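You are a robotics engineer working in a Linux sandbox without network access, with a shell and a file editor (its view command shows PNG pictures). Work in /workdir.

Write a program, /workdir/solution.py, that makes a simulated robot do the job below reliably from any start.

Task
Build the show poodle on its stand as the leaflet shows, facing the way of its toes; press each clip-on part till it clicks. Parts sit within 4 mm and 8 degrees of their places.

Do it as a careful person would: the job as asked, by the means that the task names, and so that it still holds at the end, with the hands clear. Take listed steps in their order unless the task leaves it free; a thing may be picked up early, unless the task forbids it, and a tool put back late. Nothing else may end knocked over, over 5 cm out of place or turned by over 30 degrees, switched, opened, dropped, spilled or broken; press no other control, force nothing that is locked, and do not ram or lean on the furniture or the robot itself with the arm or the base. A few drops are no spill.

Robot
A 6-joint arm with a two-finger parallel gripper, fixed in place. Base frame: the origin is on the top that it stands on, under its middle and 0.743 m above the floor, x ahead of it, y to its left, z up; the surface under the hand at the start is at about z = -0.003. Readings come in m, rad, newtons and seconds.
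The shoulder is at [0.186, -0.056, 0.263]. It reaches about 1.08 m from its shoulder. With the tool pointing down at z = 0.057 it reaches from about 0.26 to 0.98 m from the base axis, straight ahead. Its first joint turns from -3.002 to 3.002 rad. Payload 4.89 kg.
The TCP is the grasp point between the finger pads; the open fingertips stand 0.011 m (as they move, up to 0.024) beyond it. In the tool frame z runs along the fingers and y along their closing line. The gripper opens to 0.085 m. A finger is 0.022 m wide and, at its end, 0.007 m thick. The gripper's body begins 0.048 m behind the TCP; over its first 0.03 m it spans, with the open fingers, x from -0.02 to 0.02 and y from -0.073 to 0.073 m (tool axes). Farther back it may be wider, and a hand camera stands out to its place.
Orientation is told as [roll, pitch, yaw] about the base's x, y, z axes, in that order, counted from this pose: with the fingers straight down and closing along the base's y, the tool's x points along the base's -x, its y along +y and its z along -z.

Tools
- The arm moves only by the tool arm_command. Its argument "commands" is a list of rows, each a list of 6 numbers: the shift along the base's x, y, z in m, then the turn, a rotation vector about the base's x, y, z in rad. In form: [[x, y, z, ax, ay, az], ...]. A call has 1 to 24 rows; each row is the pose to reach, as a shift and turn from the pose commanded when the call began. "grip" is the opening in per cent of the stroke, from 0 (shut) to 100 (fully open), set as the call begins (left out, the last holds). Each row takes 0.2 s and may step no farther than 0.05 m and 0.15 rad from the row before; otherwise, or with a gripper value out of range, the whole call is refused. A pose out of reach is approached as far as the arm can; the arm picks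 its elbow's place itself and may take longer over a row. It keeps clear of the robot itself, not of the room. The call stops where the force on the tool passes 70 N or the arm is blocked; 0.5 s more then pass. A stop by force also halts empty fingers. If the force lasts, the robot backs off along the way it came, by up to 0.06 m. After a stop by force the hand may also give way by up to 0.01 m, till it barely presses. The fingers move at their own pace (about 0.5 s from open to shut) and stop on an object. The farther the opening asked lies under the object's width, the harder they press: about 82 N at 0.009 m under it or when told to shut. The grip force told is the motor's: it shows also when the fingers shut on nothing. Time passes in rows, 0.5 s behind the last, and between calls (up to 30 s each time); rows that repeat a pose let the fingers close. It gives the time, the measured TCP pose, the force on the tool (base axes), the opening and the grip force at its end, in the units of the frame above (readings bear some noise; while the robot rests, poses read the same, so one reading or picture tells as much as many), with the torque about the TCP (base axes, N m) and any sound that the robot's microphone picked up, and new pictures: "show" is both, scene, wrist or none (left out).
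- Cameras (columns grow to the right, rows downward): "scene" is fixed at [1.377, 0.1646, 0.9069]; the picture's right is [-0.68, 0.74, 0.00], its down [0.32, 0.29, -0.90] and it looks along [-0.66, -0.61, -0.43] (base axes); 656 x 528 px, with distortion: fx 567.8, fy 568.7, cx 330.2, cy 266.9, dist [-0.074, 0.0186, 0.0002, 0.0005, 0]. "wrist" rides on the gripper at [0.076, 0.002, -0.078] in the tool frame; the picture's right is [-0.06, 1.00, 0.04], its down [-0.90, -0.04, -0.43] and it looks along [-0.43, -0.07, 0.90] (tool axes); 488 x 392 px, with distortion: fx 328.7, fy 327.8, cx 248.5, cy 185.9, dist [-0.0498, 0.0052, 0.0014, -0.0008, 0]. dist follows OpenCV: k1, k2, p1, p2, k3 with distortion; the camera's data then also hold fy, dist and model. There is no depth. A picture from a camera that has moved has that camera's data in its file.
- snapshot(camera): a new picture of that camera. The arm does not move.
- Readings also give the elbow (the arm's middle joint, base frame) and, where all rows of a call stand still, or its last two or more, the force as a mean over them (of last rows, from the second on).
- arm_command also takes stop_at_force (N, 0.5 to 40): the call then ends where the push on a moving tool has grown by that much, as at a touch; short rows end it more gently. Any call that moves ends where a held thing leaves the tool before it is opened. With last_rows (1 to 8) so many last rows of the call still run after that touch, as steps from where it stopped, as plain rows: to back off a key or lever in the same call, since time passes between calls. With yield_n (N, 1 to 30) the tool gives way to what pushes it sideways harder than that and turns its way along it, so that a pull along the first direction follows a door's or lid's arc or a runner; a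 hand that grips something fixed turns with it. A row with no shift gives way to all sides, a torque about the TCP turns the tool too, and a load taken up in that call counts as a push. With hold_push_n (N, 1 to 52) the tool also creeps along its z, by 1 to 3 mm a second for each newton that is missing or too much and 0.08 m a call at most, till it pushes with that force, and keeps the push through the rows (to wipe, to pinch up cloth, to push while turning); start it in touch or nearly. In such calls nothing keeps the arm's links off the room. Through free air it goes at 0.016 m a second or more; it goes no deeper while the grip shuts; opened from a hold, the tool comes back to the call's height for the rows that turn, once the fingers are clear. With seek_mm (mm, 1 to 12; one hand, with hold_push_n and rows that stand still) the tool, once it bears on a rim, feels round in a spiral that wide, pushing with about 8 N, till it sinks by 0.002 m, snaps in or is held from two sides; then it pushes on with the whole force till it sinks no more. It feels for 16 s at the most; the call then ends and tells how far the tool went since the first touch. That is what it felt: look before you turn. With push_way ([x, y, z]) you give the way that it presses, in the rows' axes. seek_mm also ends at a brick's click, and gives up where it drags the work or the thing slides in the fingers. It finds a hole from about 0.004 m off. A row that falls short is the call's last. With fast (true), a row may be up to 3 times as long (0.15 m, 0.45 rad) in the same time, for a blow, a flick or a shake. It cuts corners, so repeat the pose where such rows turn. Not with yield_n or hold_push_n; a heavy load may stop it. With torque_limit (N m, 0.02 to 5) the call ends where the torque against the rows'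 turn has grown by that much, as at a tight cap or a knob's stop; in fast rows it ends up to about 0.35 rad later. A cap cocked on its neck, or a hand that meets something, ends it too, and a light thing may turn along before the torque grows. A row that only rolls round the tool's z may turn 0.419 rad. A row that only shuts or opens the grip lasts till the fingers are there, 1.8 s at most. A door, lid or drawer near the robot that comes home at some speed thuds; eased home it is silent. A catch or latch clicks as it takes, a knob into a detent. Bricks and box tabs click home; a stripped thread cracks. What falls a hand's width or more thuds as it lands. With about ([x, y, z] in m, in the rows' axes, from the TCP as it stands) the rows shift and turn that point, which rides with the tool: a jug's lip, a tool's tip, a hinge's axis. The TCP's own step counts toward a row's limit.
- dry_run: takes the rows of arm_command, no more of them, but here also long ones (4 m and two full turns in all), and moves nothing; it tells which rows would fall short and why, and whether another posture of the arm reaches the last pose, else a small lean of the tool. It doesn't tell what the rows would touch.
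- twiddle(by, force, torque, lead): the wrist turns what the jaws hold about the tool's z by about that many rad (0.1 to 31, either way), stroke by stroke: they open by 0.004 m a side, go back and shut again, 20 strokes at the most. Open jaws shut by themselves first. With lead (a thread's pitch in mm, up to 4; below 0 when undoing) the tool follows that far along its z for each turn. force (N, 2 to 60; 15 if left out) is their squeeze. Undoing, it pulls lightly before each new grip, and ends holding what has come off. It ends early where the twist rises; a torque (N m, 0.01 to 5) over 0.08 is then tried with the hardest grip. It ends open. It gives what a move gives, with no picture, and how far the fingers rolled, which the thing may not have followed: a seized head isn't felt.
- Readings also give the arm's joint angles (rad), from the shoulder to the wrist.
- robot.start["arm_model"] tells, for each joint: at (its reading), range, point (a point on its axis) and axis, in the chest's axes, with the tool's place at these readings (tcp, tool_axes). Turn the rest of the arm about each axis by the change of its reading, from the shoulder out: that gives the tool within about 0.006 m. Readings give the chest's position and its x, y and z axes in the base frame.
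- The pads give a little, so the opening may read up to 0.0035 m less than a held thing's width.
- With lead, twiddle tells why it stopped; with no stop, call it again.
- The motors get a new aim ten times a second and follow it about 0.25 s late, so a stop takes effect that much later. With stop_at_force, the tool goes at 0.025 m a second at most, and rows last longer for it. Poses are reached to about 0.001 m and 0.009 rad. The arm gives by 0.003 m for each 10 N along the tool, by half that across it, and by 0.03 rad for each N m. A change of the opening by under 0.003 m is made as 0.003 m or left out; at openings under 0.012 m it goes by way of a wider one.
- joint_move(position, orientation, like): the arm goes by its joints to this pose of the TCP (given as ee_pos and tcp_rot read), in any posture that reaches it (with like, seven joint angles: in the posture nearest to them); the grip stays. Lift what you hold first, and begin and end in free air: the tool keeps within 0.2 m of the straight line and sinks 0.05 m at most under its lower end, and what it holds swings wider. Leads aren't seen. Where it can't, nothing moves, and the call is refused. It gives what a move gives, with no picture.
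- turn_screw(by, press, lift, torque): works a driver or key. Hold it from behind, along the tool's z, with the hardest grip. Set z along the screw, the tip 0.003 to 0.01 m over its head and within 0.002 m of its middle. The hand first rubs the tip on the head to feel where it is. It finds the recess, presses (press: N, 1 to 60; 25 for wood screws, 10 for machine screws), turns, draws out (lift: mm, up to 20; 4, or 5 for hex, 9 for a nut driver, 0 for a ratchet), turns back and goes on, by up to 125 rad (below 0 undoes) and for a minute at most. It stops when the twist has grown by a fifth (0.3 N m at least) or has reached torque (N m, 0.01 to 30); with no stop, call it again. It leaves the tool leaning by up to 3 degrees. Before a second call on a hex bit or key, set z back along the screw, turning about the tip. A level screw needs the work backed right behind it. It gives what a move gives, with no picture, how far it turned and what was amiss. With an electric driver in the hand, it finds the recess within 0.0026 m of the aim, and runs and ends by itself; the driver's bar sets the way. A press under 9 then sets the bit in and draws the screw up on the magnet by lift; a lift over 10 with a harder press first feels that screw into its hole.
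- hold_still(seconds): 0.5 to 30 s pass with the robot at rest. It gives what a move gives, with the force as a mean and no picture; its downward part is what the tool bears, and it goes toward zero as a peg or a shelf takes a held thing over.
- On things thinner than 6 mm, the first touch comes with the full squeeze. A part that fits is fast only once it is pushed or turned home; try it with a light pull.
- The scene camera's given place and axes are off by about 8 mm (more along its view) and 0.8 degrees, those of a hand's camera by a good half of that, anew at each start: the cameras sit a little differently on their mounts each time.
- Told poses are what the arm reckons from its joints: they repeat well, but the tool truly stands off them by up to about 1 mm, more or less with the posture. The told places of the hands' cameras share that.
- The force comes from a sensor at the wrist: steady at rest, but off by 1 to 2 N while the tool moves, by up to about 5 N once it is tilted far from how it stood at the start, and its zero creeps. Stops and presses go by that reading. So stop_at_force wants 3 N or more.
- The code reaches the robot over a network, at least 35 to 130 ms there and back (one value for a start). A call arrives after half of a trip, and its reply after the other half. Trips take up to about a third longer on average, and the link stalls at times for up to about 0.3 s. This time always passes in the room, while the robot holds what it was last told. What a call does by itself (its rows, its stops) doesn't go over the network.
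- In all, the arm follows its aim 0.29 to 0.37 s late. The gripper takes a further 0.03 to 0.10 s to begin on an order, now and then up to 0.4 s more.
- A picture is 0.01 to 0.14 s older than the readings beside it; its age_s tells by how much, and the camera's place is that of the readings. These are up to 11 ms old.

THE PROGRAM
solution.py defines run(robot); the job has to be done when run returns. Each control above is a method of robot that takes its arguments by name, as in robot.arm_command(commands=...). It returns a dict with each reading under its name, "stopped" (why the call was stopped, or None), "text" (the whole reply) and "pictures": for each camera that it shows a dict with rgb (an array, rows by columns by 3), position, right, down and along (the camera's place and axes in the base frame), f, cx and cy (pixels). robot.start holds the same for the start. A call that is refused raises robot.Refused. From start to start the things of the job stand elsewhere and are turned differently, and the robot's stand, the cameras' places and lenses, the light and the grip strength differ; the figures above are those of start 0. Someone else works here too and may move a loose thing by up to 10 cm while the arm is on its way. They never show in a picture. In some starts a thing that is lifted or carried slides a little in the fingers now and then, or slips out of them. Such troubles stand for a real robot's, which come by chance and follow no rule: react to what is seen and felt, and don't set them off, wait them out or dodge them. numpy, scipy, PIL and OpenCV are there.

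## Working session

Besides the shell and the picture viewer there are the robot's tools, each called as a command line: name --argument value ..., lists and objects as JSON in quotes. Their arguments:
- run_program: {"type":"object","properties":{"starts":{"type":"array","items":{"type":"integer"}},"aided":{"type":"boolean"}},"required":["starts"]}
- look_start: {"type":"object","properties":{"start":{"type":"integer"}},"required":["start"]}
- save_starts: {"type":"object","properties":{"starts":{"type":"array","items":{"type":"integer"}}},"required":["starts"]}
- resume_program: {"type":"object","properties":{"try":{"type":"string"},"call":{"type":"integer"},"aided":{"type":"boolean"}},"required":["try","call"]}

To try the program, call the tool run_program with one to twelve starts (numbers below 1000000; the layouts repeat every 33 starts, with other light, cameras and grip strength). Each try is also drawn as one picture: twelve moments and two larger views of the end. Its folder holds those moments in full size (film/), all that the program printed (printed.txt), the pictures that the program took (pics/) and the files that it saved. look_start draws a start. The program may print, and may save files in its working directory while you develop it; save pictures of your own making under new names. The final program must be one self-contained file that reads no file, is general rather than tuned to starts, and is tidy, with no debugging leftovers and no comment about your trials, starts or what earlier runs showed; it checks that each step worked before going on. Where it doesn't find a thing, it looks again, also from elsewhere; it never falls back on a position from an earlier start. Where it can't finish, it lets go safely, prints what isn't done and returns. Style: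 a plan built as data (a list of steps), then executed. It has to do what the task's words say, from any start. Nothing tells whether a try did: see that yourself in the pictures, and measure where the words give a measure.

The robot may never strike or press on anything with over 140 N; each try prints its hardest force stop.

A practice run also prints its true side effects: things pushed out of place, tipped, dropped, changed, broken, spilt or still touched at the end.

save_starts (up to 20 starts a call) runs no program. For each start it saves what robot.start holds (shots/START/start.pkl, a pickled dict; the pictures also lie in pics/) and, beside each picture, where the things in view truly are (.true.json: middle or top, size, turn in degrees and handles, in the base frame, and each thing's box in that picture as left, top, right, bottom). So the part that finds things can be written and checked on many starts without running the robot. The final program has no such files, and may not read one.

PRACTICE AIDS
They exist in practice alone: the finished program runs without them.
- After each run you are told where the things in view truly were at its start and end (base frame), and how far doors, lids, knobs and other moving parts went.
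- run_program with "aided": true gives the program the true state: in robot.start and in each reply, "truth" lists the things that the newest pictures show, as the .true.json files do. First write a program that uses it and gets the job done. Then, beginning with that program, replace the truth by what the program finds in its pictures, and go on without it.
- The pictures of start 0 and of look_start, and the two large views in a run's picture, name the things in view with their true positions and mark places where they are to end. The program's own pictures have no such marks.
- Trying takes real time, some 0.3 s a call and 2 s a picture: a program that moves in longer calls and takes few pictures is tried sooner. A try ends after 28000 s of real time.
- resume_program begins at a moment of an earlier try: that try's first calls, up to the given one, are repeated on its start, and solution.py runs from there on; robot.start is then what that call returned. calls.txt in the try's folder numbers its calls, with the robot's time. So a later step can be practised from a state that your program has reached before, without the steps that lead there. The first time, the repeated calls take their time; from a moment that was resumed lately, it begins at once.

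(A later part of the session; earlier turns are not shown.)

```bash
cd /workdir && cat src/32_find.py src/40_kin.py src/42_hand.py
```

```text
def seen_values(views, points, image_of):
    """For each view, its image's values at these points; NaN where it does not see them."""
    pixels = [view.project(points) for view in views]
    return np.array([np.where(view.sees(at), sample(image_of(view), at), np.nan) for view, at in zip(views, pixels)])


def ranked(values, share):
    """The value that this share of the seeing views lie under; 0 where fewer than two see."""
    count = np.isfinite(values).sum(0)
    rank = (share * count).astype(int).clip(0, len(values) - 1)
    return np.where(count >= 2, np.take_along_axis(np.sort(values, 0), rank[None], 0)[0], 0)


def solidity(views, points, doubters):
    """How surely each point lies within something of the parts' warm colours; this share of the views may deny it."""
    return ranked(seen_values(views, points, lambda view: view.warm), doubters).astype(np.float32)


def balance_white(views, middles):
    """Takes the bench round the mats as the camera's white."""
    ring = np.array([middle + reach * heading(angle) for middle in middles for reach in (0.2, 0.23)
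                     for angle in np.arange(0, 6.28, 0.05)])
    colours = np.vstack([sample(view.rgb, view.project(ring))[view.sees(view.project(ring))] for view in views]) + 1
    colours = colours[colours.sum(1) > np.percentile(colours.sum(1), 35)]
    views[0].camera.white = np.median(colours / colours.mean(1, keepdims=True), axis=0)
    for view in views:
        view.develop()


class Mat:
    """A felt mat with a raised rim."""

    FELT, RIM, RIM_WIDTH, PEG = 8.3 * MM, 12.5 * MM, 5 * MM, 12 * MM

    def __init__(self, views, middle, bench):
        chart = Chart(middle, 0.28, 1.5 * MM)
        cold = ranked(seen_values(views, chart.points(bench + self.RIM), lambda view: -view.warmth), 0.5)
        reach = length(chart.xy - middle[:2])
        felt = (cold > max(0.52 * np.percentile(cold[reach < 0.1], 70), 0.03)).astype(np.uint8)
        labels = ndimage.label(cv2.morphologyEx(felt, cv2.MORPH_OPEN, chart.disc(4 * MM)))[0]
        sizes = np.bincount(labels[reach < 0.16]) * chart.cell ** 2
        if sizes[1:].sum() < 0.015:
            raise Trouble("a mat is not where it seemed to be")
        # Parts may cut the felt into patches; the stand's plate is of a less cold colour.
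        tones = {label: np.median(cold[labels == label]) for label in np.flatnonzero(sizes >= 0.1 * sizes[1:].max()) if label}
        felt = np.isin(labels, [label for label, tone in tones.items() if tone > 0.72 * max(tones.values())])
        centre, sides, angle = cv2.minAreaRect(chart.xy[felt].astype(np.float32))
        self.pose = Pose([*centre, bench], turn(EZ * np.radians(angle)))
        self.half = np.array(sides) / 2

    def beyond(self, points):
        """How far the points lie outside the felt."""
        return (np.abs(self.pose.inverse()(points)[..., :2]) - self.half).max(-1)

    @cached_property
    def rim(self):
        points = Chart(self.pose.p, 0.25, 2 * MM).points(self.pose.p[2] + self.RIM)
        points = points[np.abs(self.beyond(points) - self.RIM_WIDTH / 2) <= self.RIM_WIDTH / 2]
        return np.vstack([points, points[::2] - 5 * MM * EZ])

    def pegs(self, views, things):
        """The feet of the small wooden pegs that stand on the felt."""
        chart = Chart(self.pose.p, 0.21, 1.2 * MM)
        points = chart.points(self.pose.p[2] + self.FELT + self.PEG / 2)
        warmth = seen_values(views, points, lambda view: np.where(view.uncovered(things, 2), view.warmth, np.float32("nan")))
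        inside = (self.beyond(points) < -7 * MM) & (np.isfinite(warmth).sum(0) >= 2)
        if not inside.any():
            return np.zeros((0, 3))
        warmth = ranked(warmth, 0.22)
        score = np.where(inside, warmth - 0.35 * np.median(warmth[inside]), -1)
        return np.reshape([points[cell] - self.PEG / 2 * EZ for cell in chart.peaks(score, 6 * MM, 0, 60)], (-1, 3))


def find_leaflet(views, bench):
    """The leaflet on its easel, as a wedge, from the print that matches between pictures."""
    sift, points = cv2.SIFT_create(contrastThreshold=0.02), []
    marks = [sift.detectAndCompute(cv2.normalize(view.planes[..., 0], None, 0, 255, cv2.NORM_MINMAX, cv2.CV_8U), view.clear)
             for view in views]
    for (one, (keys, codes)), (two, (other_keys, other_codes)) in itertools.combinations(zip(views, marks), 2):
        base = two.pose.p - one.pose.p
        if not 0.06 < length(base) < 0.35 or min(len(keys), len(other_keys)) < 10:
            continue
        for best, second in cv2.BFMatcher().knnMatch(codes, other_codes, k=2):
            if best.distance < 0.75 * second.distance:
                rays = np.c_[one.rays(keys[best.queryIdx].pt), -two.rays(other_keys[best.trainIdx].pt)]
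                depths = np.linalg.lstsq(rays, base, rcond=None)[0]
                if length(rays @ depths - base) < 4 * MM and 0.1 < depths.min() and depths.max() < 0.8:
                    points.append(one.pose.p + depths[0] * rays[:, 0])
    points = np.array([point for point in points if 0.015 < point[2] - bench < 0.4])
    random, members = np.random.default_rng(0), []
    for _ in range(600 if len(points) > 30 else 0):
        a, b, c = points[random.choice(len(points), 3, replace=False)]
        normal = unit(np.cross(b - a, c - a))
        close = points[(np.abs((points - a) @ normal) < 4 * MM) & (points[:, 2] > bench + 0.04)]
        if 0.1 < abs(normal[2]) < 0.8 and len(close) > len(members):
            members = close
    if len(members) < 30:
        raise Trouble("the leaflet was not found")
    middle = members.mean(0)
    normal = np.linalg.svd(members - middle, full_matrices=False)[2][2]
    normal *= np.sign(normal[2])
    along = unit(np.cross(EZ, normal))
    up = np.cross(normal, along)
    spread = np.sort((members - middle) @ along)[[2, -3]]
    half = max(213 + max(404 - np.ptp(spread) / MM, 0) / 2, np.ptp(spread) / MM / 2 + 8)
    foot = middle + along * spread.mean() - up * (middle[2] - bench) / up[2]
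    top = 310 * np.array([length(up[:2]), up[2]])
    section = np.vstack([np.linspace((-5, 0), top - (5, 0), 12), np.linspace((top[0] + 40, 0), top + (8, 0), 12)])
    wedge = Piece([(x, y, z) for x in np.linspace(-half, half, 16) for y, z in section], "steel")
    return Thing(Kind("leaflet", [wedge]), Pose(foot, np.c_[along, np.cross(EZ, along), EZ]))


def rest_poses(kind, scale):
    """The kind's ways of lying on the level z = 0, each as a list of things turned about z."""
    ups = [(lean, 90) for lean in kind.leans] + [(lean, side * way) for lean, way in kind.tumbles for side in (1, -1)]
    for lean, way in ups:
        count = 1 if kind.jaws is None and lean % 180 == 0 else 24 if kind.radius < 0.06 else 48
        things = []
        for yaw in np.arange(count) * 360 / count:
            thing = Thing(kind, Pose(R=Rotation.from_euler("zxz", (90 - way, lean, yaw), degrees=True).as_matrix()), scale)
            thing.nudge(-np.r_[thing.centre[:2], thing.world(kind.points)[:, 2].min()])
            things.append(thing)
        yield things


def footprint(thing, chart):
    """A filter that answers to the thing's coloured outline, seen from above."""
    half = int((thing.kind.radius * thing.scale + 0.01) / chart.cell)
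    mask = np.zeros((2 * half + 1,) * 2, np.uint8)
    for piece in thing.pieces:
        if piece.colour not in ("steel", "post", "plate"):
            corners = cv2.convexHull(((thing.world(piece.points)[:, :2] / chart.cell + half) * 16).astype(np.int32))
            cv2.fillConvexPoly(mask, corners, int(piece.colour != "bore" or piece.radius < 6 * MM), shift=4)
    around = cv2.dilate(mask, chart.disc(7 * MM)) - cv2.dilate(mask, chart.disc(2 * MM))
    return (mask / mask.sum() - 0.7 * around / around.sum()).astype(np.float32)


def colour_match(thing, views, others):
    """How well the colours just inside the outline suit the thing (0 to 1)."""
    colours = []
    for view in views:
        points, normals, names = outline(thing, view, others)
        chosen = np.isin(names, ("pink", "yellow", "red"))
        colours.append(sample(view.planes, view.project(thing.world(points[chosen])) - 2 * normals[chosen]))
    light, warm, yellow = np.vstack(colours).T
    if len(light) < 12:
        return 0.0
    warmth, hue = warm / (light + 10), np.median(yellow) / max(np.median(warm), 1)
    ramp = {"pink": (0.45, 0.2), "yellow": (-0.08, 0.16), "red": (0.0, -0.2), "plate": (0.45, 0.2)}[thing.kind.colour]
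    suits = np.clip((hue - ramp[0]) / (ramp[1] - ramp[0]), 0, 1)
    return np.mean(warmth > 0.05) * (0.78 + 0.22 * suits)


def likeness(thing, views, others=()):
    views = [view for view in views if thing.shows_in(view)]
    return agreement(thing, views, others) * colour_match(thing, views, others) if views else 0.0


def best_views(views, point, count=4):
    seeing = [view for view in views if view.sees(view.project(point[None]))[0]]
    return sorted(seeing, key=lambda view: length(view.pose.p - point))[:count]


def candidates(kind, scale, views, chart, floor, others=(), tries=5):
    """Fitted guesses of where things of this kind lie on the chart, as (likeness, thing)."""
    found = []
    for things in rest_poses(kind, scale):
        main = next(piece for piece in kind.pieces if piece.colour != "plate")
        solid = solidity(views, chart.points(floor + things[0].world(main.centre)[2]), 0.5 if kind is STAND else 0.22)
        scores = np.array([cv2.filter2D(solid, -1, footprint(thing, chart), borderType=cv2.BORDER_CONSTANT) for thing in things])
        for cell in chart.peaks(scores.max(0), 0.008, 0.4, tries):
            best = scores[(slice(None), *cell)].argmax()
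            for index in {best, (best + len(things) // 2) % len(things)}:
                thing = things[index].at(things[index].pose.shifted(chart.points(floor)[cell]))
                near = best_views(views, thing.centre)
                if len(near) >= 2:
                    reach = max(6 * MM * near[0].focal[0] / length(near[0].pose.p - thing.centre), 4)
                    adjust([thing], near, ties(4 * MM, 0.1), others, (reach, 0.7 * reach, 2.5, 2))
                    found.append((likeness(thing, near, others), thing))
    return best_first(found)


def dark_spot(thing, view, others):
    """The pixel of a dark hole that the picture shows within the thing's outline, or None."""
    nearer = [other for other in others if length(other.centre - view.pose.p) < length(thing.centre - view.pose.p)]
    inside = (1 - view.uncovered([thing])) & view.uncovered(nearer, 2) & cv2.erode(view.clear, None, iterations=3)
    size = 2 * int(4.5 * MM * view.focal[0] / length(view.pose.p - thing.centre)) + 1
    light = view.planes[..., 0] * inside
    filled = cv2.morphologyEx(light, cv2.MORPH_CLOSE, cv2.getStructuringElement(cv2.MORPH_ELLIPSE, (size, size)))
    depth = (filled - light) / (filled + 10) * cv2.erode(inside, None, iterations=2)
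    if depth.max() < 0.3:
        return None
    labels = ndimage.label(depth > depth.max() / 2)[0]
    return np.argwhere(labels == labels.flat[depth.argmax()]).mean(0)[::-1]


def turned_to(thing, axis):
    """The thing, turned about its grip point to have this axis."""
    R = swing(thing.axis, axis) @ thing.pose.R
    return thing.at(Pose(thing.world(thing.kind.grip * EZ) - thing.kind.grip * thing.scale * R[:, 2], R))


def by_its_bore(thing, views, others):
    """Guesses for a bead, as (likeness, thing), that have its bore where the pictures show it; none if they don't."""
    middle, ways = thing.world(thing.kind.grip * EZ), []
    for view in views:
        pixel = dark_spot(thing, view, others)
        if pixel is not None:
            ray = view.rays(pixel)
            aside = np.cross(ray, np.cross(view.pose.p - middle, ray))
            ways.append(ray * np.sqrt(max(length(middle - thing.pose.p) ** 2 - aside @ aside, 0)) - aside)
    if not ways:
        return []
    guesses = [turned_to(thing, axis) for axis in (sum(ways), thing.axis * np.sign(sum(ways) @ thing.axis))]
    for guess in guesses:
        adjust([guess], views, ties(4 * MM, 0.2), others, (8, 5, 3, 2))
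    return [(likeness(guess, views, others), guess) for guess in guesses]


def clash(a, b):
    """Whether two things claim the same room."""
    if length(a.centre - b.centre) > a.kind.radius + b.kind.radius:
        return False
    return max(a.contains(b.cloud, 1 * MM).mean(), b.contains(a.cloud, 1 * MM).mean()) > 0.15


# ----------------------------------------------------------------------------------- the arm

class Linkage:
    """The arm's geometry, in the posture with the elbow up and the wrist outward."""

    UPPER, FORE, SIDE, WRIST, TOOL = 0.425, 0.392, 0.134, 0.100, 0.242
    GIRTH = 0.153  # the wrist stays this far from the shoulder and its column

    def __init__(self, start):
        model = start["arm_model"]
        self.base = np.add(start["chest position"], model["point"][0])
        self.limits = np.delete(np.array(model["range"], float), 2, 0)
        self.limits[2, 0] = 0.19
        self.limits[4] = 0.24, np.pi - 0.24

    def joints(self, pose, margin=0.06):
        """The joint angles that give this tool pose and stay `margin` within their limits, or None."""
        x, _, z = pose.R.T
        centre = pose.p - self.TOOL * z - self.base
        if length(centre[:2]) < self.SIDE + 0.02:
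            return None
        pan = bearing(centre) - np.arcsin(self.SIDE / length(centre[:2]))
        out, side = heading(pan), heading(pan + np.pi / 2)
        pitch = np.arctan2(z @ out, z[2]) % (2 * np.pi) - np.pi / 2
        link = np.sin(pitch) * out + np.cos(pitch) * EZ
        far, high = (centre - self.WRIST * link) @ out, centre[2] - self.WRIST * link[2]
        cosine = (far ** 2 + high ** 2 - self.UPPER ** 2 - self.FORE ** 2) / (2 * self.UPPER * self.FORE)
        if abs(cosine) >= 1 or np.hypot(far, max(high, 0)) < self.GIRTH + 0.3 * margin:
            return None
        elbow = np.arccos(cosine)
        lift = np.arctan2(far, high) - np.arctan2(self.FORE * np.sin(elbow), self.UPPER + self.FORE * cosine)
        angles = np.array([pan, lift, elbow, lift + elbow + np.pi / 2 - pitch, np.arccos(np.clip(z @ side, -1, 1)),
                           np.arctan2(pose.R[:, 1] @ link, -x @ link)])
        return angles if np.minimum(angles - self.limits[:, 0], self.limits[:, 1] - angles).min() > margin else None

    def chain(self, angles):
        """The tool pose at these angles, and the links as capsules: (one end, the other end, radius)."""
        pan, lift, elbow, bend, cant, roll = angles
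        out, side = heading(pan), heading(pan + np.pi / 2)
        pitch = lift + elbow + np.pi / 2 - bend
        upper, fore, link, drop = (np.sin(a) * out + np.cos(a) * EZ for a in (lift, lift + elbow, pitch, pitch + np.pi / 2))
        knee = self.base + self.UPPER * upper
        wrist = knee + self.FORE * fore
        corner, hinge = wrist + self.SIDE * side, knee + 0.138 * side
        centre = corner + self.WRIST * link
        z = np.sin(cant) * drop + np.cos(cant) * side
        x = -np.cos(roll) * link - np.sin(roll) * np.cross(z, link)
        links = [(self.base + 0.138 * side, hinge, 0.055), (knee, wrist, 0.055),
                 (hinge - 0.025 * side, hinge + 0.025 * side, 0.077), (wrist, wrist, 0.068),
                 (wrist, corner, 0.048), (corner, centre, 0.048), (centre, centre + 0.11 * z, 0.048)]
        return Pose(centre + self.TOOL * z, np.c_[x, np.cross(z, x), z]), links

    def sweep(self, first, last):
        """Tool poses from one set of joint angles to another."""
        count = int(np.ceil(max(np.abs((last - first) * [22, 20, 14, 8, 8, 7.5]).max(), 1)))
        return [self.chain(first + (last - first) * (k + 1) / count)[0] for k in range(count)]


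def rows_through(start, poses, step, spin=0.14):
    """Poses from `start` through `poses`, at most `step` and `spin` apart."""
    path = []
    for pose in poses:
        count = int(np.ceil(max(length(pose.p - start.p) / step, length(rotvec_of(pose.R @ start.R.T)) / spin, 1)))
        path += [start.towards(pose, (k + 1) / count) for k in range(count)]
        start = pose
    return path


def as_commands(start, poses):
    """Rows for these poses; their turns count on past half a circle."""
    rows, before = [], np.zeros(3)
    for pose in poses:
        short = rotvec_of(pose.R @ start.R.T)
        before = min(short, short - 2 * np.pi * unit(short), key=lambda rotvec: length(rotvec - before))
        rows.append(np.r_[pose.p - start.p, before].tolist())
    return rows


STROKE = 0.085


def tip_reach(gap):
    """How far the fingertips stand beyond the TCP at this opening."""
    return np.sqrt(0.0567 ** 2 - (gap / 2 - 0.0055) ** 2) - 0.032


def hand_boxes(gap):
    """The hand as boxes (low and high corner, tool frame), to be mirrored in y; the pad comes first."""
    y, tip = gap / 2 / MM, tip_reach(gap) / MM
    return MM * np.array([
        [(-11, y, tip - 14), (11, y + 8, tip)],
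        [(-11, y, tip - 38), (11, y + 14, tip - 14)],
        [(-19, y - 2, tip - 55), (19, y + 29, tip - 36)],
        [(-20, 0.6 * y, -48), (20, 70, tip - 55)],
        [(-20, -70, -95), (20, 70, -48)],
        [(-52, -40, -145), (40, 40, -82)],
        [(30, -28, -135), (100, 28, -76)],
        [(-54, -45, -270), (54, 45, -115)]])


def to_link(points, link):
    first, last, radius = link
    way = unit(last - first)
    along = np.clip((points - first) @ way, 0, length(last - first))
    return length(points - first - along[:, None] * way).min(initial=1) - radius


def to_forearm(tool, links):
    """The spare room between the wide open hand and the arm's own forearm."""
    return to_link(tool(list(itertools.product((-0.02, 0.02), (-0.073, 0.073), (-0.095, -0.055, -0.015)))), links[1])


def pinched(points, tip):
    """Where the pads, which reach to `tip`, meet these points (tool frame) along the closing line."""
    between = points[(np.abs(points[:, 0]) < 0.011) & (np.abs(points[:, 2] - tip + 0.018) < 0.019), 1]
    return between.min(initial=0), between.max(initial=0)


def fingers(tool, gap):
    """The fingers as a thing that blocks the hand camera's sight."""
    boxes = hand_boxes(gap)[:3] / MM + [[-1], [1]]
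    return Thing(Kind("fingers", [block(*(box * [1, side, 1]).T, "steel") for box in boxes for side in (1, -1)]), tool)
```

```bash
cd /workdir && cat src/44_room.py src/46_arm.py
```

```text
class Room:
    """What is known of the bench and the things on it."""

    def __init__(self):
        self.bench, self.scale = 0.0, 1.0
        self.mats, self.leaflet = [], None
        self.built, self.loose, self.missing = [], [], []
        self.pegs = np.zeros((0, 3))

    @property
    def things(self):
        return self.built + self.loose

    @property
    def head(self):
        """The built head and what rides on it; it can swivel on the neck."""
        return [thing for thing in self.built if thing.kind in (HEAD, EAR, TOPKNOT)]

    def besides(self, thing):
        return [other for other in self.things if other is not thing]

    def seat(self, step):
        """Where the step's part belongs."""
        carrier = next(thing for thing in self.built if thing.kind is step.carrier)
        return Pose(carrier.world(np.array(step.seat) * MM), carrier.pose.R)

    def lose(self, thing):
        """Notes that a loose part is not where it was thought to be."""
        self.loose.remove(thing)
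        self.missing.append(thing)

    def floor(self, points):
        on_mat = np.zeros(np.shape(points)[:-1], bool)
        for mat in self.mats:
            on_mat |= mat.beyond(points) < Mat.RIM_WIDTH
        height = Mat.FELT * on_mat
        if self.built:
            plate = STAND.pieces[0].points.max(0)
            height = np.where(np.all(np.abs(self.built[0].local(points)[..., :2]) < plate[:2], -1), plate[2] * self.scale, height)
        return self.bench + height

    def obstacles(self, without=None):
        solid = [thing.cloud for thing in self.things + [self.leaflet] if thing not in (None, without)]
        solid += [self.pegs + 2 * MM * heading(angle) + share * Mat.PEG * EZ for angle in np.arange(4) * np.pi / 2 for share in (0.5, 1)]
        return Obstacles(np.vstack([mat.rim for mat in self.mats] + solid), self.floor)

    def outside(self, points, stretch=0.0):
        """How far the points lie outside the part of the bench that the mats span, with `stretch` added at its ends."""
        corners = [mat.pose(np.c_[mat.half * [(1, 1), (1, -1), (-1, 1), (-1, -1)], np.zeros(4)])
                   + stretch * unit(mat.pose.p - other.pose.p) for mat, other in itertools.permutations(self.mats)]
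        hull = ConvexHull(np.vstack(corners)[:, :2]).equations
        return (points[..., :2] @ hull[:, :2].T + hull[:, 2]).max(-1)

    def handicap(self, points, base):
        """How awkward places are for the arm: beside tall things, or very near or far."""
        solid = self.obstacles().points
        elbowroom = cKDTree(solid[solid[:, 2] > self.bench + 0.07, :2]).query(points[..., :2], distance_upper_bound=0.14)[0]
        reach = length((points - base)[..., :2])
        return 0.2 * np.maximum(0.14 - elbowroom, 0) + 0.3 * np.maximum(np.abs(reach - 0.58) - 0.17, 0)

    def escapes(self, thing, base):
        """Level shifts that bring a hemmed-in thing into the open, the best first."""
        tree, found = self.obstacles(thing).tree, []
        for angle in np.arange(36) * np.pi / 18:
            shifts = np.arange(0, 0.13, 0.004)[:, None] * heading(angle)
            places = thing.centre + shifts
            space, outside = np.minimum(tree.query(places)[0], thing.kind.radius + 0.015), self.outside(places)
            passable = (np.minimum.accumulate(space) > 0.7 * space[0]) & (outside < max(outside[0], -0.03) + 0.01)
            score = space - self.handicap(places, base) - 0.06 * length(shifts)
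            gain = passable * (score - score[0])
            found.append((gain.max(), shifts[gain.argmax()]))
        return [shift for gain, shift in best_first(found) if gain > 2 * MM]

    def free_places(self, thing, near, base):
        """For a thing that rests at the origin: its poses at each clear spot within easy reach, the best spot first."""
        chart = Chart(np.mean([mat.pose.p for mat in self.mats], 0), 0.62, 5 * MM)
        points, solid = chart.points(self.floor(chart.points(0.0))), self.obstacles().points
        space = cKDTree(solid[solid[:, 2] > self.bench, :2]).query(chart.xy, distance_upper_bound=0.05)[0]
        outside = self.outside(points, 0.12 if thing.kind.jaws else 0)
        space = np.where((outside < 0.04) & (length(chart.xy - base[:2]) > 0.2), np.minimum(space, 0.05), 0)
        turned = [thing.at(Pose(R=turn(yaw * EZ)) @ thing.pose) for yaw in np.arange(16) * np.pi / 8]
        spares = np.array([cv2.erode(space, chart.shadow(one)) for one in turned])
        score = ((spares.mean(0) + spares.max(0)) / 2 + 1.5 * (points[..., 2] - self.bench) - 0.04 * length(points - near)
                 - self.handicap(points, base))
        score[(outside > -0.025) | (spares.max(0) < 0.008)] = -1
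        return [[one.pose.shifted(points[cell]) for one, spare in zip(turned, spares) if spare[cell] >= 0.008]
                for cell in chart.peaks(score, 0.03, -0.5, 8)]


class Obstacles:
    """Measures how far the arm and what it carries stay from a cloud of points and the floor."""

    MARGINS = MM * np.array([1, 1.5, 3, 4, 5, 8, 8, 8])
    CORNERS = np.array(list(itertools.product((0, 1), repeat=3)))

    def __init__(self, points, floor):
        self.points, self.floor = np.vstack([(0, 0, -9), points[points[:, 2].argsort()]]), floor
        self.tree, self.heights, self.squares = cKDTree(self.points), self.points[:, 2].copy(), length(self.points) ** 2

    @classmethod
    def to_points(cls, tool, gap, points):
        local = tool.R.T @ points.T - (tool.p @ tool.R)[:, None]
        local[1] = np.abs(local[1])
        return min(np.maximum(low - local, local - high).max(0).min(initial=1) - margin
                   for (low, high), margin in zip(hand_boxes(gap)[..., None], cls.MARGINS))

    @classmethod
    def above(cls, tool, gap, floor):
        """The hand's spare height over a floor, for the pads and for the rest."""
        corners = hand_boxes(gap)[:, cls.CORNERS, np.arange(3)]
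        corners = tool(np.concatenate([corners, corners * [1, -1, 1]], 1))
        heights = (corners[..., 2] - floor(corners)).min(1)
        return heights[0] - 0.3 * MM, (heights - cls.MARGINS)[1:].min()

    def to_hand(self, tool, gap):
        middle = tool((0.02, 0, -0.06))
        near = self.squares - self.points @ (2 * middle) < 0.14 ** 2 - middle @ middle
        return self.to_points(tool, gap, self.points.compress(near, 0))

    def to_links(self, links):
        spare = []
        for link in links:
            lowest = min(link[0][2], link[1][2]) - link[2]
            spare += [to_link(self.points[np.searchsorted(self.heights, lowest - 0.03):], link), lowest - 0.025]
        return min(spare) - 6 * MM

    def to_load(self, thing):
        points = thing.world(thing.kind.cloud[::3])
        return min(self.tree.query(points, distance_upper_bound=0.04)[0].min(), (points[:, 2] - self.floor(points)).min())


class Dropped(Trouble):
    """The held part has left the fingers."""

    def __init__(self, thing):
        super().__init__(f"the {thing.kind.name} slipped out of the fingers")
        self.thing = thing


class Arm:
    """Moves the robot clear of what the room holds. `load` is the held thing, in the tool frame."""

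    GIVE = np.array([0.15, 0.15, 0.38]) * MM  # for each newton
    BERTH = 0.02  # kept from everything on the way
    SIDESTEPS = [np.zeros(3)] + [0.025 * heading(angle) for angle in np.arange(8) * np.pi / 4]

    def __init__(self, robot, room):
        self.robot, self.room = robot, room
        self.reading = robot.start
        self.linkage, self.camera = Linkage(robot.start), Camera()
        self.load, self.clicks, self.stride = None, 0, 0.048
        self.mount = self.pose.inverse() @ self.picture().told

    @property
    def pose(self):
        return Pose(self.reading["ee_pos"], Rotation.from_euler("xyz", self.reading["tcp_rot"]).as_matrix() @ TOOL_DOWN)

    @property
    def gap(self):
        return min(self.reading["finger_gap"], STROKE)

    @property
    def force(self):
        return np.array(self.reading["contact_force"])

    @property
    def joints(self):
        solved = self.linkage.joints(self.pose, 0)
        return np.delete(self.reading["joint angles"], 2) if solved is None else solved

    @property
    def held(self):
        thing = self.load.at(self.pose @ self.load.pose)
        if thing.kind.soft:
            thing.squash(self.pose.R[:, 1], self.gap + 0.5 * MM)
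        return thing

    def picture(self):
        view = View(self.robot.snapshot(camera="wrist")["pictures"]["wrist"], self.camera)
        view.add_screen(fingers(self.pose, self.gap))
        if self.room.leaflet:
            view.add_screen(self.room.leaflet)
        return view

    def command(self, rows, **options):
        try:
            self.reading = self.robot.arm_command(commands=rows, **options)
        except self.robot.Refused as refusal:
            raise Trouble(f"a move was refused ({refusal})") from refusal
        self.clicks += any(sound in str(self.reading.get("heard")) for sound in ("snap", "click"))
        if self.load and self.reading["grasp_force"] < 3:
            thing, self.load = self.load.at(self.held.pose), None
            raise Dropped(thing)
        return not self.reading["stopped"]

    def rest(self, rows=2, **options):
        return self.command([[0.0] * 6] * rows, **options)

    def grip(self, gap):
        self.rest(3, grip=float(np.clip(100 * gap / STROKE, 0, 100)))

    def follow(self, poses, step=0.048, **options):
        """Goes straight from pose to pose; tells whether it got there without a stop."""
        start = self.pose
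        path = rows_through(start, poses, step) + poses[-1:]
        for first in range(0, len(path), 21):
            part = path[first:first + 21]
            if not self.command(as_commands(start, part), **options) or length(part[-1].p - self.pose.p) > 0.02:
                return False
            start = part[-1]
        return True

    def feel_to(self, goal, step, force):
        """Goes gently to the goal, on past mere brushes; False if something stands in the way."""
        idle = self.force
        for _ in range(3):
            if self.follow([goal], step, stop_at_force=force) or length(goal.p - self.pose.p) < 1.5 * MM:
                return True
            if length(self.force - idle) > force:
                break
        return False

    def settle(self, goal, tolerance):
        """Takes out what is left between the tool and its goal; False if it bears on something."""
        idle = self.force
        for _ in range(3):
            if length(goal.p - self.pose.p) < tolerance and length(rotvec_of(goal.R @ self.pose.R.T)) < 0.005:
                break
            self.follow([goal], 0.01)
            if length(self.force - idle) > 3.5:
                return False
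        return True

    def shift(self, shift):
        self.follow([self.pose.shifted(shift)], 0.01)

    def push(self, idle, force, lowest):
        """Pushes straight down, bit by bit, up to this force over the `idle` reading or till it clicks."""
        clicks = self.clicks
        for _ in range(25):
            felt = self.force - idle
            if self.clicks > clicks or felt[2] > force or self.pose.p[2] < lowest:
                break
            self.shift(self.GIVE * np.r_[felt[:2], -np.clip(force - felt[2], 3, 7)])

    def ease(self, idle):
        """Gives way till hardly any force is left on the tool."""
        for _ in range(4):
            if length(self.force - idle) < 2.5:
                break
            self.shift(self.GIVE * (self.force - idle))

    def allows(self, poses):
        """Whether the robot can go through these poses without meeting itself."""
        chosen = [poses[k] for k in np.unique(np.linspace(0, len(poses) - 1, 24).round().astype(int))]
        try:
            return "would fall short" not in self.robot.dry_run(commands=as_commands(self.pose, chosen))
        except self.robot.Refused:
            return False

    def clearance(self, tool, gap, obstacles):
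        """The least spare room round hand and arm at this pose; the pads may come near the floor."""
        joints = self.linkage.joints(tool, 0)
        if joints is None:
            return -1.0
        pads, rest = obstacles.above(tool, gap, obstacles.floor)
        links = self.linkage.chain(joints)[1]
        round_links = obstacles.to_links(links)  # a lack of it counts double, as the links feel nothing
        return min(8 * pads, rest, obstacles.to_hand(tool, gap), round_links, 2 * round_links, 4 * to_forearm(tool, links))

    def raised(self, pose, height):
        """Joint angles for the pose lifted to this height, drawn to mid-reach as far as need be."""
        lifted = pose.shifted(EZ * max(height - pose.p[2], 0))
        outward = (lifted.p - self.linkage.TOOL * pose.R[:, 2] - self.linkage.base) * [1, 1, 0]
        for share in np.linspace(0, 1, 11):
            joints = self.linkage.joints(lifted.shifted(share * (0.5 * unit(outward) - outward)), 0.025)
            if joints is not None:
                return joints
        return None

    def ascent(self, pose, heights, free):
        """A free way up from the pose through as many of the heights as can be; it steps aside where it must."""
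        path = [pose]
        for height in heights:
            options = ((self.raised(path[-1].shifted(aside), height), berth)
                       for berth in (self.BERTH, 0.01, 0.003) for aside in self.SIDESTEPS)
            options = ((self.linkage.chain(joints)[0], berth) for joints, berth in options if joints is not None)
            higher = next((option for option, berth in options if free([path[-1], option], berth)), None)
            if higher is None:
                break
            path.append(higher)
        return path[1:]

    def routes(self, goal, gap):
        """Ways to the goal that keep clear of the things on the bench, the lowest first."""
        start, obstacles = self.pose, self.room.obstacles()

        def spare(pose):
            room = self.clearance(pose, gap, obstacles)
            return min(room, obstacles.to_load(self.load.at(pose @ self.load.pose))) if self.load else room

        ends = [(pose, max(spare(pose), -0.01)) for pose in (start, goal)]

        def free(poses, berth=self.BERTH):
            return all(spare(pose) > min([berth] + [room - 0.002 + 0.12 * length(pose.p - end.p) for end, room in ends])
                       for pose in rows_through(poses[0], poses[1:], 0.025))

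        low, high = sorted((start.p[2], goal.p[2]))
        heights = high + 0.035 * np.arange(np.ceil((low - high) / 0.035), max((0.52 - high) / 0.035, 1))
        up, down = (self.ascent(pose, heights, free) for pose in (start, goal))
        levels = [level for level in range(min(len(up), len(down))) if heights[level] >= high]
        for level, detour in [(level, False) for level in levels] + [(level, True) for level in levels[-3:]]:
            stops = [self.linkage.joints(pose, 0) for pose in (up[level], down[level])]
            if detour:
                stops[1:1] = [np.r_[stop[0], 0.1, 1.45, 1.55, np.pi / 2, stop[5]] for stop in stops]
            across = [up[level]] + [pose for pair in itertools.pairwise(stops) for pose in self.linkage.sweep(*pair)]
            path = up[:level] + across + down[:level][::-1] + [goal]
            path = [pose for before, pose in zip([start] + path, path) if not pose.matches(before)] or [goal]
            if free(across):
                yield path

    def travel(self, goal, gap=None):
        """Goes to the goal through free air, to end with the fingers `gap` apart; False if there is no way."""
        gap = self.gap if gap is None else gap
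        routes = self.routes(goal, min(gap, self.gap)) if self.effort(goal) < np.inf else ()
        path = next(filter(self.allows, itertools.islice(routes, 0, 12, 3)), None)
        if path is None:
            return False
        if gap < self.gap - MM:
            self.grip(gap)
        if not self.follow(path, self.stride):
            self.stride = 0.015
            raise Trouble(f"the arm was stopped on its way ({self.reading['stopped']})")
        if gap > self.gap + MM and not self.load:
            self.grip(gap)
        return True

    def rise(self, height):
        """Goes up to this height, as straight as the reach allows."""
        joints = self.raised(self.pose, height)
        return self.follow([self.pose.shifted(0.02 * EZ)] if joints is None else self.linkage.sweep(self.joints, joints))

    def effort(self, goal):
        """The largest turn of a joint on the way to the goal; infinite if it is out of reach."""
        joints = self.linkage.joints(goal)
        return np.inf if joints is None else np.abs(joints - self.joints).max()

    def eye_pose(self, target, distance, azimuth, slant):
        """The tool pose that aims the camera at the target, towards `azimuth` and `slant` off plumb."""
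        along = np.sin(slant) * heading(azimuth) - np.cos(slant) * EZ
        right = heading(azimuth + np.pi / 2)
        return Pose(target - distance * along, np.c_[right, np.cross(along, right), along]) @ self.mount.inverse()

    def look(self, target, distance, count, slants=(0.35, 0.6, 0.85), known=(), subject=None):
        """Pictures of the target from directions well apart from each other and from `known` views."""
        obstacles, blockers = self.room.obstacles(), self.room.obstacles(subject).tree
        options = []
        for azimuth, slant, extra in itertools.product(np.arange(16) * np.pi / 8, slants, (0, 0.05, 0.12, 0.2)):
            past_load = 0.42 * distance * heading(azimuth + np.pi / 2) if self.load else 0
            tool = self.eye_pose(target + past_load, distance + extra, azimuth, slant)
            if self.clearance(tool, STROKE, obstacles) > 0.018:
                way = unit(tool(self.mount.p) - target)
                sight = blockers.query(target + np.arange(0.035, distance + extra, 0.01)[:, None] * way)[0].min()
                options.append((tool, way, -4 * extra - 50 * max(0.018 - sight, 0)))
        views = []
        while options and len(views) < count:
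            ways = [view.pose.p - target for view in (*known, *views)]
            options.sort(key=lambda option: option[2] - 0.08 * self.effort(option[0])
                         + min([1.2] + [angle_between(option[1], way) for way in ways]))
            if self.travel(options.pop()[0], None if self.load else STROKE):
                views.append(self.picture())
                if self.load:
                    views[-1].add_screen(self.held)
        return views or [self.picture()]
```

```bash
cd /workdir && cat src/50_survey.py
```

```text
# ------------------------------------------------------------------------------------ looking

class Lookout:
    """Keeps the room's account of things true, by looking with the hand camera."""

    HEIGHT = 0.36  # the TCP stays above this till the things on the bench are known

    def __init__(self, arm, room):
        self.arm, self.room = arm, room

    def from_above(self, target, offset):
        """A picture of the target from high up, as near to this offset from it as the arm gets."""
        for share in np.linspace(0, 0.8, 9):
            place = target + offset - self.arm.linkage.base * [1, 1, 0]
            sight = (share * (place - 0.55 * unit(place)) - offset) * [1, 1, 0] - (self.HEIGHT + 0.08) * EZ
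            tool = self.arm.eye_pose(target, length(sight), bearing(sight), angle_between(sight, -EZ))
            if self.arm.travel(tool.shifted(EZ * max(self.HEIGHT - tool.p[2], 0)), STROKE):
                return [self.arm.picture()]
        return []

    def overview(self):
        """Finds the mats; gives their middles and pictures of the bench from high up."""
        arm, scene = self.arm, Camera()
        views = [View(arm.robot.start["pictures"]["scene"], scene)]
        arm.rise(self.HEIGHT + 0.04)
        ahead = bearing(arm.pose.p)
        for swivel in (0, 0.6, -0.6, 1.2, -1.2, 0):
            middles = spot_mats(views)
            if middles:
                views = self.tour(middles)
                middles = spot_mats(views)
                if middles:
                    return middles, views
            else:
                views += self.from_above(0.7 * heading(ahead + swivel), -0.3 * heading(ahead + swivel))
                views.append(View(arm.robot.snapshot(camera="scene")["pictures"]["scene"], scene))
        raise Trouble("the mats with the parts were not found")

    def tour(self, middles):
        near, far = middles
        middle, along = (near + far) / 2, unit(far - near)
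        front = np.cross(EZ, along) * np.sign(np.cross(EZ, along) @ middle)
        leaflet = middle - 0.22 * front
        stations = [(near, -0.2, 0.05), (near, -0.02, 0.22), (near, 0, -0.08), (near, 0.2, 0.03),
                    (leaflet - 0.06 * along, -0.06, 0.28), (leaflet, 0, 0.34), (leaflet + 0.06 * along, 0.06, 0.28),
                    (far, -0.2, 0.22), (far, -0.22, -0.02), (far, 0.03, -0.05), (far, 0.14, -0.28)]
        return [view for target, a, b in stations for view in self.from_above(target, a * along + b * front)]

    def survey(self, wanted):
        """Finds leaflet, stand, mats and the wanted parts, and calibrates the hand camera on them."""
        room = self.room
        middles, views = self.overview()
        balance_white(views, middles)
        room.leaflet = find_leaflet(views, room.bench)
        close = self.find_stand(views, (middles[0] + middles[1]) / 2)
        stand = room.built[0]
        room.bench, room.scale = stand.pose.p[2], stand.scale
        room.leaflet = find_leaflet(views, room.bench)
        for view in views + close:
            view.add_screen(room.leaflet)
        room.mats = [Mat(views, middle, room.bench) for middle in middles]
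        self.find_parts(wanted, views + close, [Chart(mat.pose.p, 0.33, 2 * MM) for mat in room.mats])
        sure = [thing for thing in room.loose if likeness(thing, best_views(views, thing.centre), room.things) > 0.85]
        adjust([stand] + sure, views + close, ties(0.01, (1e-3, 1e-3, 0.1)), room.loose, (2.5, 2), calibrate=True)
        room.bench, room.scale = stand.pose.p[2], stand.scale
        room.mats = [Mat(views, middle, room.bench) for middle in middles]
        self.note_pegs(views + close, stand.centre, np.inf)

    def find_stand(self, views, middle):
        """Measures the stand from near by, and which way its toes point; gives the new pictures."""
        for _, stand in candidates(STAND, 1.0, views, Chart(middle, 0.3, 2 * MM), self.room.bench)[:4]:
            stand.pose = Pose(stand.pose.p, turn(EZ * bearing(stand.pose.R[:, 0])))
            self.room.built = [stand]
            close = self.arm.look(stand.centre, 0.29, 5, (0.15, 0.45, 0.7), subject=stand)
            adjust([stand], close, LEVEL, reaches=(16, 12, 8, 5, 3), calibrate=True)
            stand = max(stand, stand.at(stand.pose @ Pose(R=turn(np.pi * EZ))), key=lambda guess: agreement(guess, close))
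            adjust([stand], close + views, LEVEL, reaches=(4, 2.5, 2), calibrate=True)
            if agreement(stand, close) > 0.7:
                self.room.built = [stand]
                return close
            self.arm.camera.correction = Pose()
        raise Trouble("the stand was not found")

    def find_parts(self, wanted, views, charts):
        """Adds to the loose parts those of the wanted kinds that the views show on the charts."""
        room, wanted = self.room, list(wanted)
        guesses = [guess for chart in charts for kind in dict.fromkeys(wanted)
                   for guess in candidates(kind, room.scale, views, chart, room.floor(chart.points(0.0)), room.things,
                                           4 + 2 * wanted.count(kind))]
        for score, thing in best_first(guesses):
            if score > 0.7 and thing.kind in wanted and not any(clash(thing, other) for other in room.things):
                wanted.remove(thing.kind)
                room.loose.append(thing)

    def note_pegs(self, views, near, radius):
        """Renews what is known of the mats' pegs round a place; an upright part may hide one."""
        room = self.room
        hidden = [thing.pose.p for thing in room.loose if thing.axis[2] > 0.98 and radius == np.inf]
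        feet = np.vstack([mat.pegs(views, room.things) for mat in room.mats] + hidden)
        shown = seen_values(views, room.pegs + Mat.PEG / 2 * EZ, lambda view: view.uncovered(room.things, 8))
        kept = (length(room.pegs - near) > radius) | (np.nansum(shown, 0) < 2)
        room.pegs = np.vstack([room.pegs[kept], feet[length(feet - near) <= radius]])

    def search(self, kind, places):
        """Looks at one place after another till a further part of this kind turns up; gives what it found."""
        room, before = self.room, len(self.room.loose)
        for place in places:
            place = np.r_[place[:2], room.bench]
            views = self.arm.look(place, 0.33, 3, (0.2, 0.45, 0.7))
            if len(views) > 1:
                self.find_parts([kind], views, [Chart(place, 0.28, 2 * MM)])
            if len(room.loose) > before:
                break
        return room.loose[before:]

    def find_missing(self):
        """Looks round where parts have gone missing."""
        while self.room.missing:
            thing = self.room.missing.pop()
            self.search(thing.kind, [thing.centre])

    def find_any(self, kind):
        """Looks all over the bench for a part of this kind."""
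        first, second = (mat.pose.p for mat in self.room.mats)
        aside = 0.35 * np.cross(EZ, second - first)
        places = [first + share * (second - first) + side * aside for side in (0, 1, -1) for share in (0, 0.5, 1, -0.4, 1.4)]
        return self.search(kind, sorted(places, key=lambda place: length(place - self.arm.pose.p)))

    def identify(self, thing, views):
        """The ways in which a loose part may lie near its known place, as (likeness, thing), the best first."""
        room, kind, others = self.room, thing.kind, self.room.besides(thing)
        chart = Chart(thing.centre, kind.radius + 0.04, 1.5 * MM)
        kept = Thing(kind, thing.pose, room.scale)
        adjust([kept], views, ties(4 * MM, 0.1), others, (8, 5, 3, 2))
        guesses = [(likeness(kept, views, others), kept)]
        guesses += candidates(kind, room.scale, views, chart, room.floor(chart.points(0.0)), others, 2)
        guesses = best_first((score + 0.02 * (guess.axis[2] > 0.9), guess) for score, guess in guesses
                             if not any(clash(guess, other) for other in others))
        if guesses and kind.bead:
            score, best = guesses[0]
            unseen = [(score, turned_to(best, EZ))] if kind is POMPOM else guesses
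            return best_first(by_its_bore(best, views, others)) or unseen
        return guesses

    def measure(self, thing):
        """Measures a loose part from near by; gives the pictures, or None if it is no longer there."""
        room, kind, views = self.room, thing.kind, []
        for count in (2, 2 if kind.bead else 1):
            slants = (0.85, 1.05) if kind.bead and views else (0.35, 0.6, 0.85)
            views += self.arm.look(thing.centre, 0.14 + kind.radius, count, slants, views, thing)
            guesses = self.identify(thing, views) if len(views) > 1 else []
            score, best = guesses[0] if guesses else (0, None)
            rivals = [other + 0.06 for other, guess in guesses if guess.axis @ best.axis < 0.8 and not kind.reversible]
            if score > max([0.8] + rivals) and kind is not POMPOM:
                break
        if score < 0.6:
            room.lose(thing)
            return None
        thing.pose, thing.scale = best.pose, room.scale
        if kind.reversible and thing.axis[2] < 0:
            thing.nudge(np.zeros(3), np.pi * thing.pose.R[:, 0])
        self.note_pegs(views, thing.centre, kind.radius + 0.025)
        return views

    def measure_load(self, view):
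        """Finds how the held part sits in the fingers; gives how far it has slid, or infinity if it can't be made out."""
        arm, tool, before = self.arm, self.arm.pose, self.arm.held
        thing, score = None, 0.25
        swivel, roll = 0.1 if before.kind in (TOPKNOT, POMPOM) else 1.0, 0.05 if before.kind is BODY else 0.01
        stiffness = ties(np.array([3, 0.3, 3]) * MM, swivel * np.array([roll, 0.04, 0.01]), tool.R)
        lever = before.world(before.kind.grip * EZ) - before.centre
        stiffness[:3, 3:] = np.cross(lever, stiffness[:3, :3])
        slips = itertools.product((0, 5, 10, 15, -6), (0, 0.2, -0.2, 0.45, -0.45))
        for slide, pivot in sorted(slips, key=lambda slip: abs(slip[0]) + 30 * abs(slip[1])):
            guess = arm.held
            guess.nudge(slide * MM * unit(tool.R[:, 1] * tool.R[2, 1] - EZ), swivel * pivot * tool.R[:, 1])
            adjust([guess], [view], stiffness, reaches=(12, 10, 8, 5, 3, 2))
            if agreement(guess, [view]) > score + 0.1:
                thing, score = guess, agreement(guess, [view])
            if score > 0.7:
                break
        if thing is None:
            return np.inf
        # One picture hardly tells the range, so a change of it counts only along with a shift that shows.
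        shift, sight = thing.centre - before.centre, unit(thing.centre - view.pose.p)
        limit = 1.5 * length(np.cross(shift, sight))
        thing.nudge(sight * (np.clip(shift @ sight, -limit, limit) - shift @ sight))
        arm.load = thing.at(tool.inverse() @ thing.pose)
        return max(length(thing.centre - before.centre), length(thing.pose.p - before.pose.p))

    def measure_model(self, views, others=()):
        """Follows small shifts of the stand, and turns of the head; False if the stand is not where it was."""
        room = self.room
        model = Group(room.built)
        adjust([model], views, ties((3 * MM, 3 * MM, 0.01 * MM), (1e-5, 1e-5, 0.05)), others, (8, 5, 3, 2))
        if agreement(model, views, others) < 0.5:
            return False
        model.take_along()
        if room.head:
            head, rest = Group(room.head), [*others, *(thing for thing in room.built if thing not in room.head)]
            guesses = [head.at(head.pose @ Pose(R=turn(yaw * EZ))) for yaw in (0, 0.12, -0.12, 0.3, -0.3)]
            for guess in guesses:
                adjust([guess], views, ties((2 * MM, 2 * MM, 0.01 * MM), (1e-5, 1e-5, 0.1)), rest, (8, 5, 3, 2))
            head.pose = max(guesses, key=lambda guess: agreement(guess, views, rest)).pose
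            if agreement(head, views, rest) > 0.55:
                head.take_along()
        return True

    def find_model(self):
        """Finds the stand again where it may have been moved."""
        room, model = self.room, Group(self.room.built)
        views = self.arm.look(model.centre, 0.36, 4, (0.3, 0.6, 0.85))
        guesses = [model] + [model.at(Pose(np.r_[stand.pose.p[:2], room.bench], turn(EZ * bearing(stand.pose.R[:, 0]))))
                             for _, stand in candidates(STAND, room.scale, views, Chart(model.pose.p, 0.3, 2 * MM), room.bench)]
        for guess in guesses:
            adjust([guess], views, ties((0.01, 0.01, 0.01 * MM), (1e-5, 1e-5, 0.3)), reaches=(12, 8, 5, 3, 2))
        best = max(guesses, key=lambda guess: agreement(guess, views))
        if agreement(best, views) < 0.55:
            raise Lost("the stand was not found again")
        model.pose = best.pose
        model.take_along()

    def measure_seated(self, thing, step):
        """Measures a part that should be on the step's pin; False if it is not there."""
        views, guesses, others = [], [(0, thing)], self.room.besides(thing)
        for count in (2, 2):
            views += self.arm.look(thing.centre, 0.14 + thing.kind.radius, count, (0.6, 0.85, 1.1), views, thing)
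            self.measure_model(views, [thing])
            for lift in np.arange(0, step.entry + 4, 4):
                guess = thing.at(self.room.seat(step).shifted(lift * MM * EZ))
                adjust([guess], views, ties(4 * MM, (0.01, 0.01, 0.1)), others, (6, 4, 2.5, 2))
                guesses = best_first(guesses + [(likeness(guess, views, others), guess)])
                if guesses[0][0] > 0.7:
                    thing.pose = guess.pose
                    return True
        score, guess = guesses[0]
        thing.pose = guess.pose
        return score > 0.5
```

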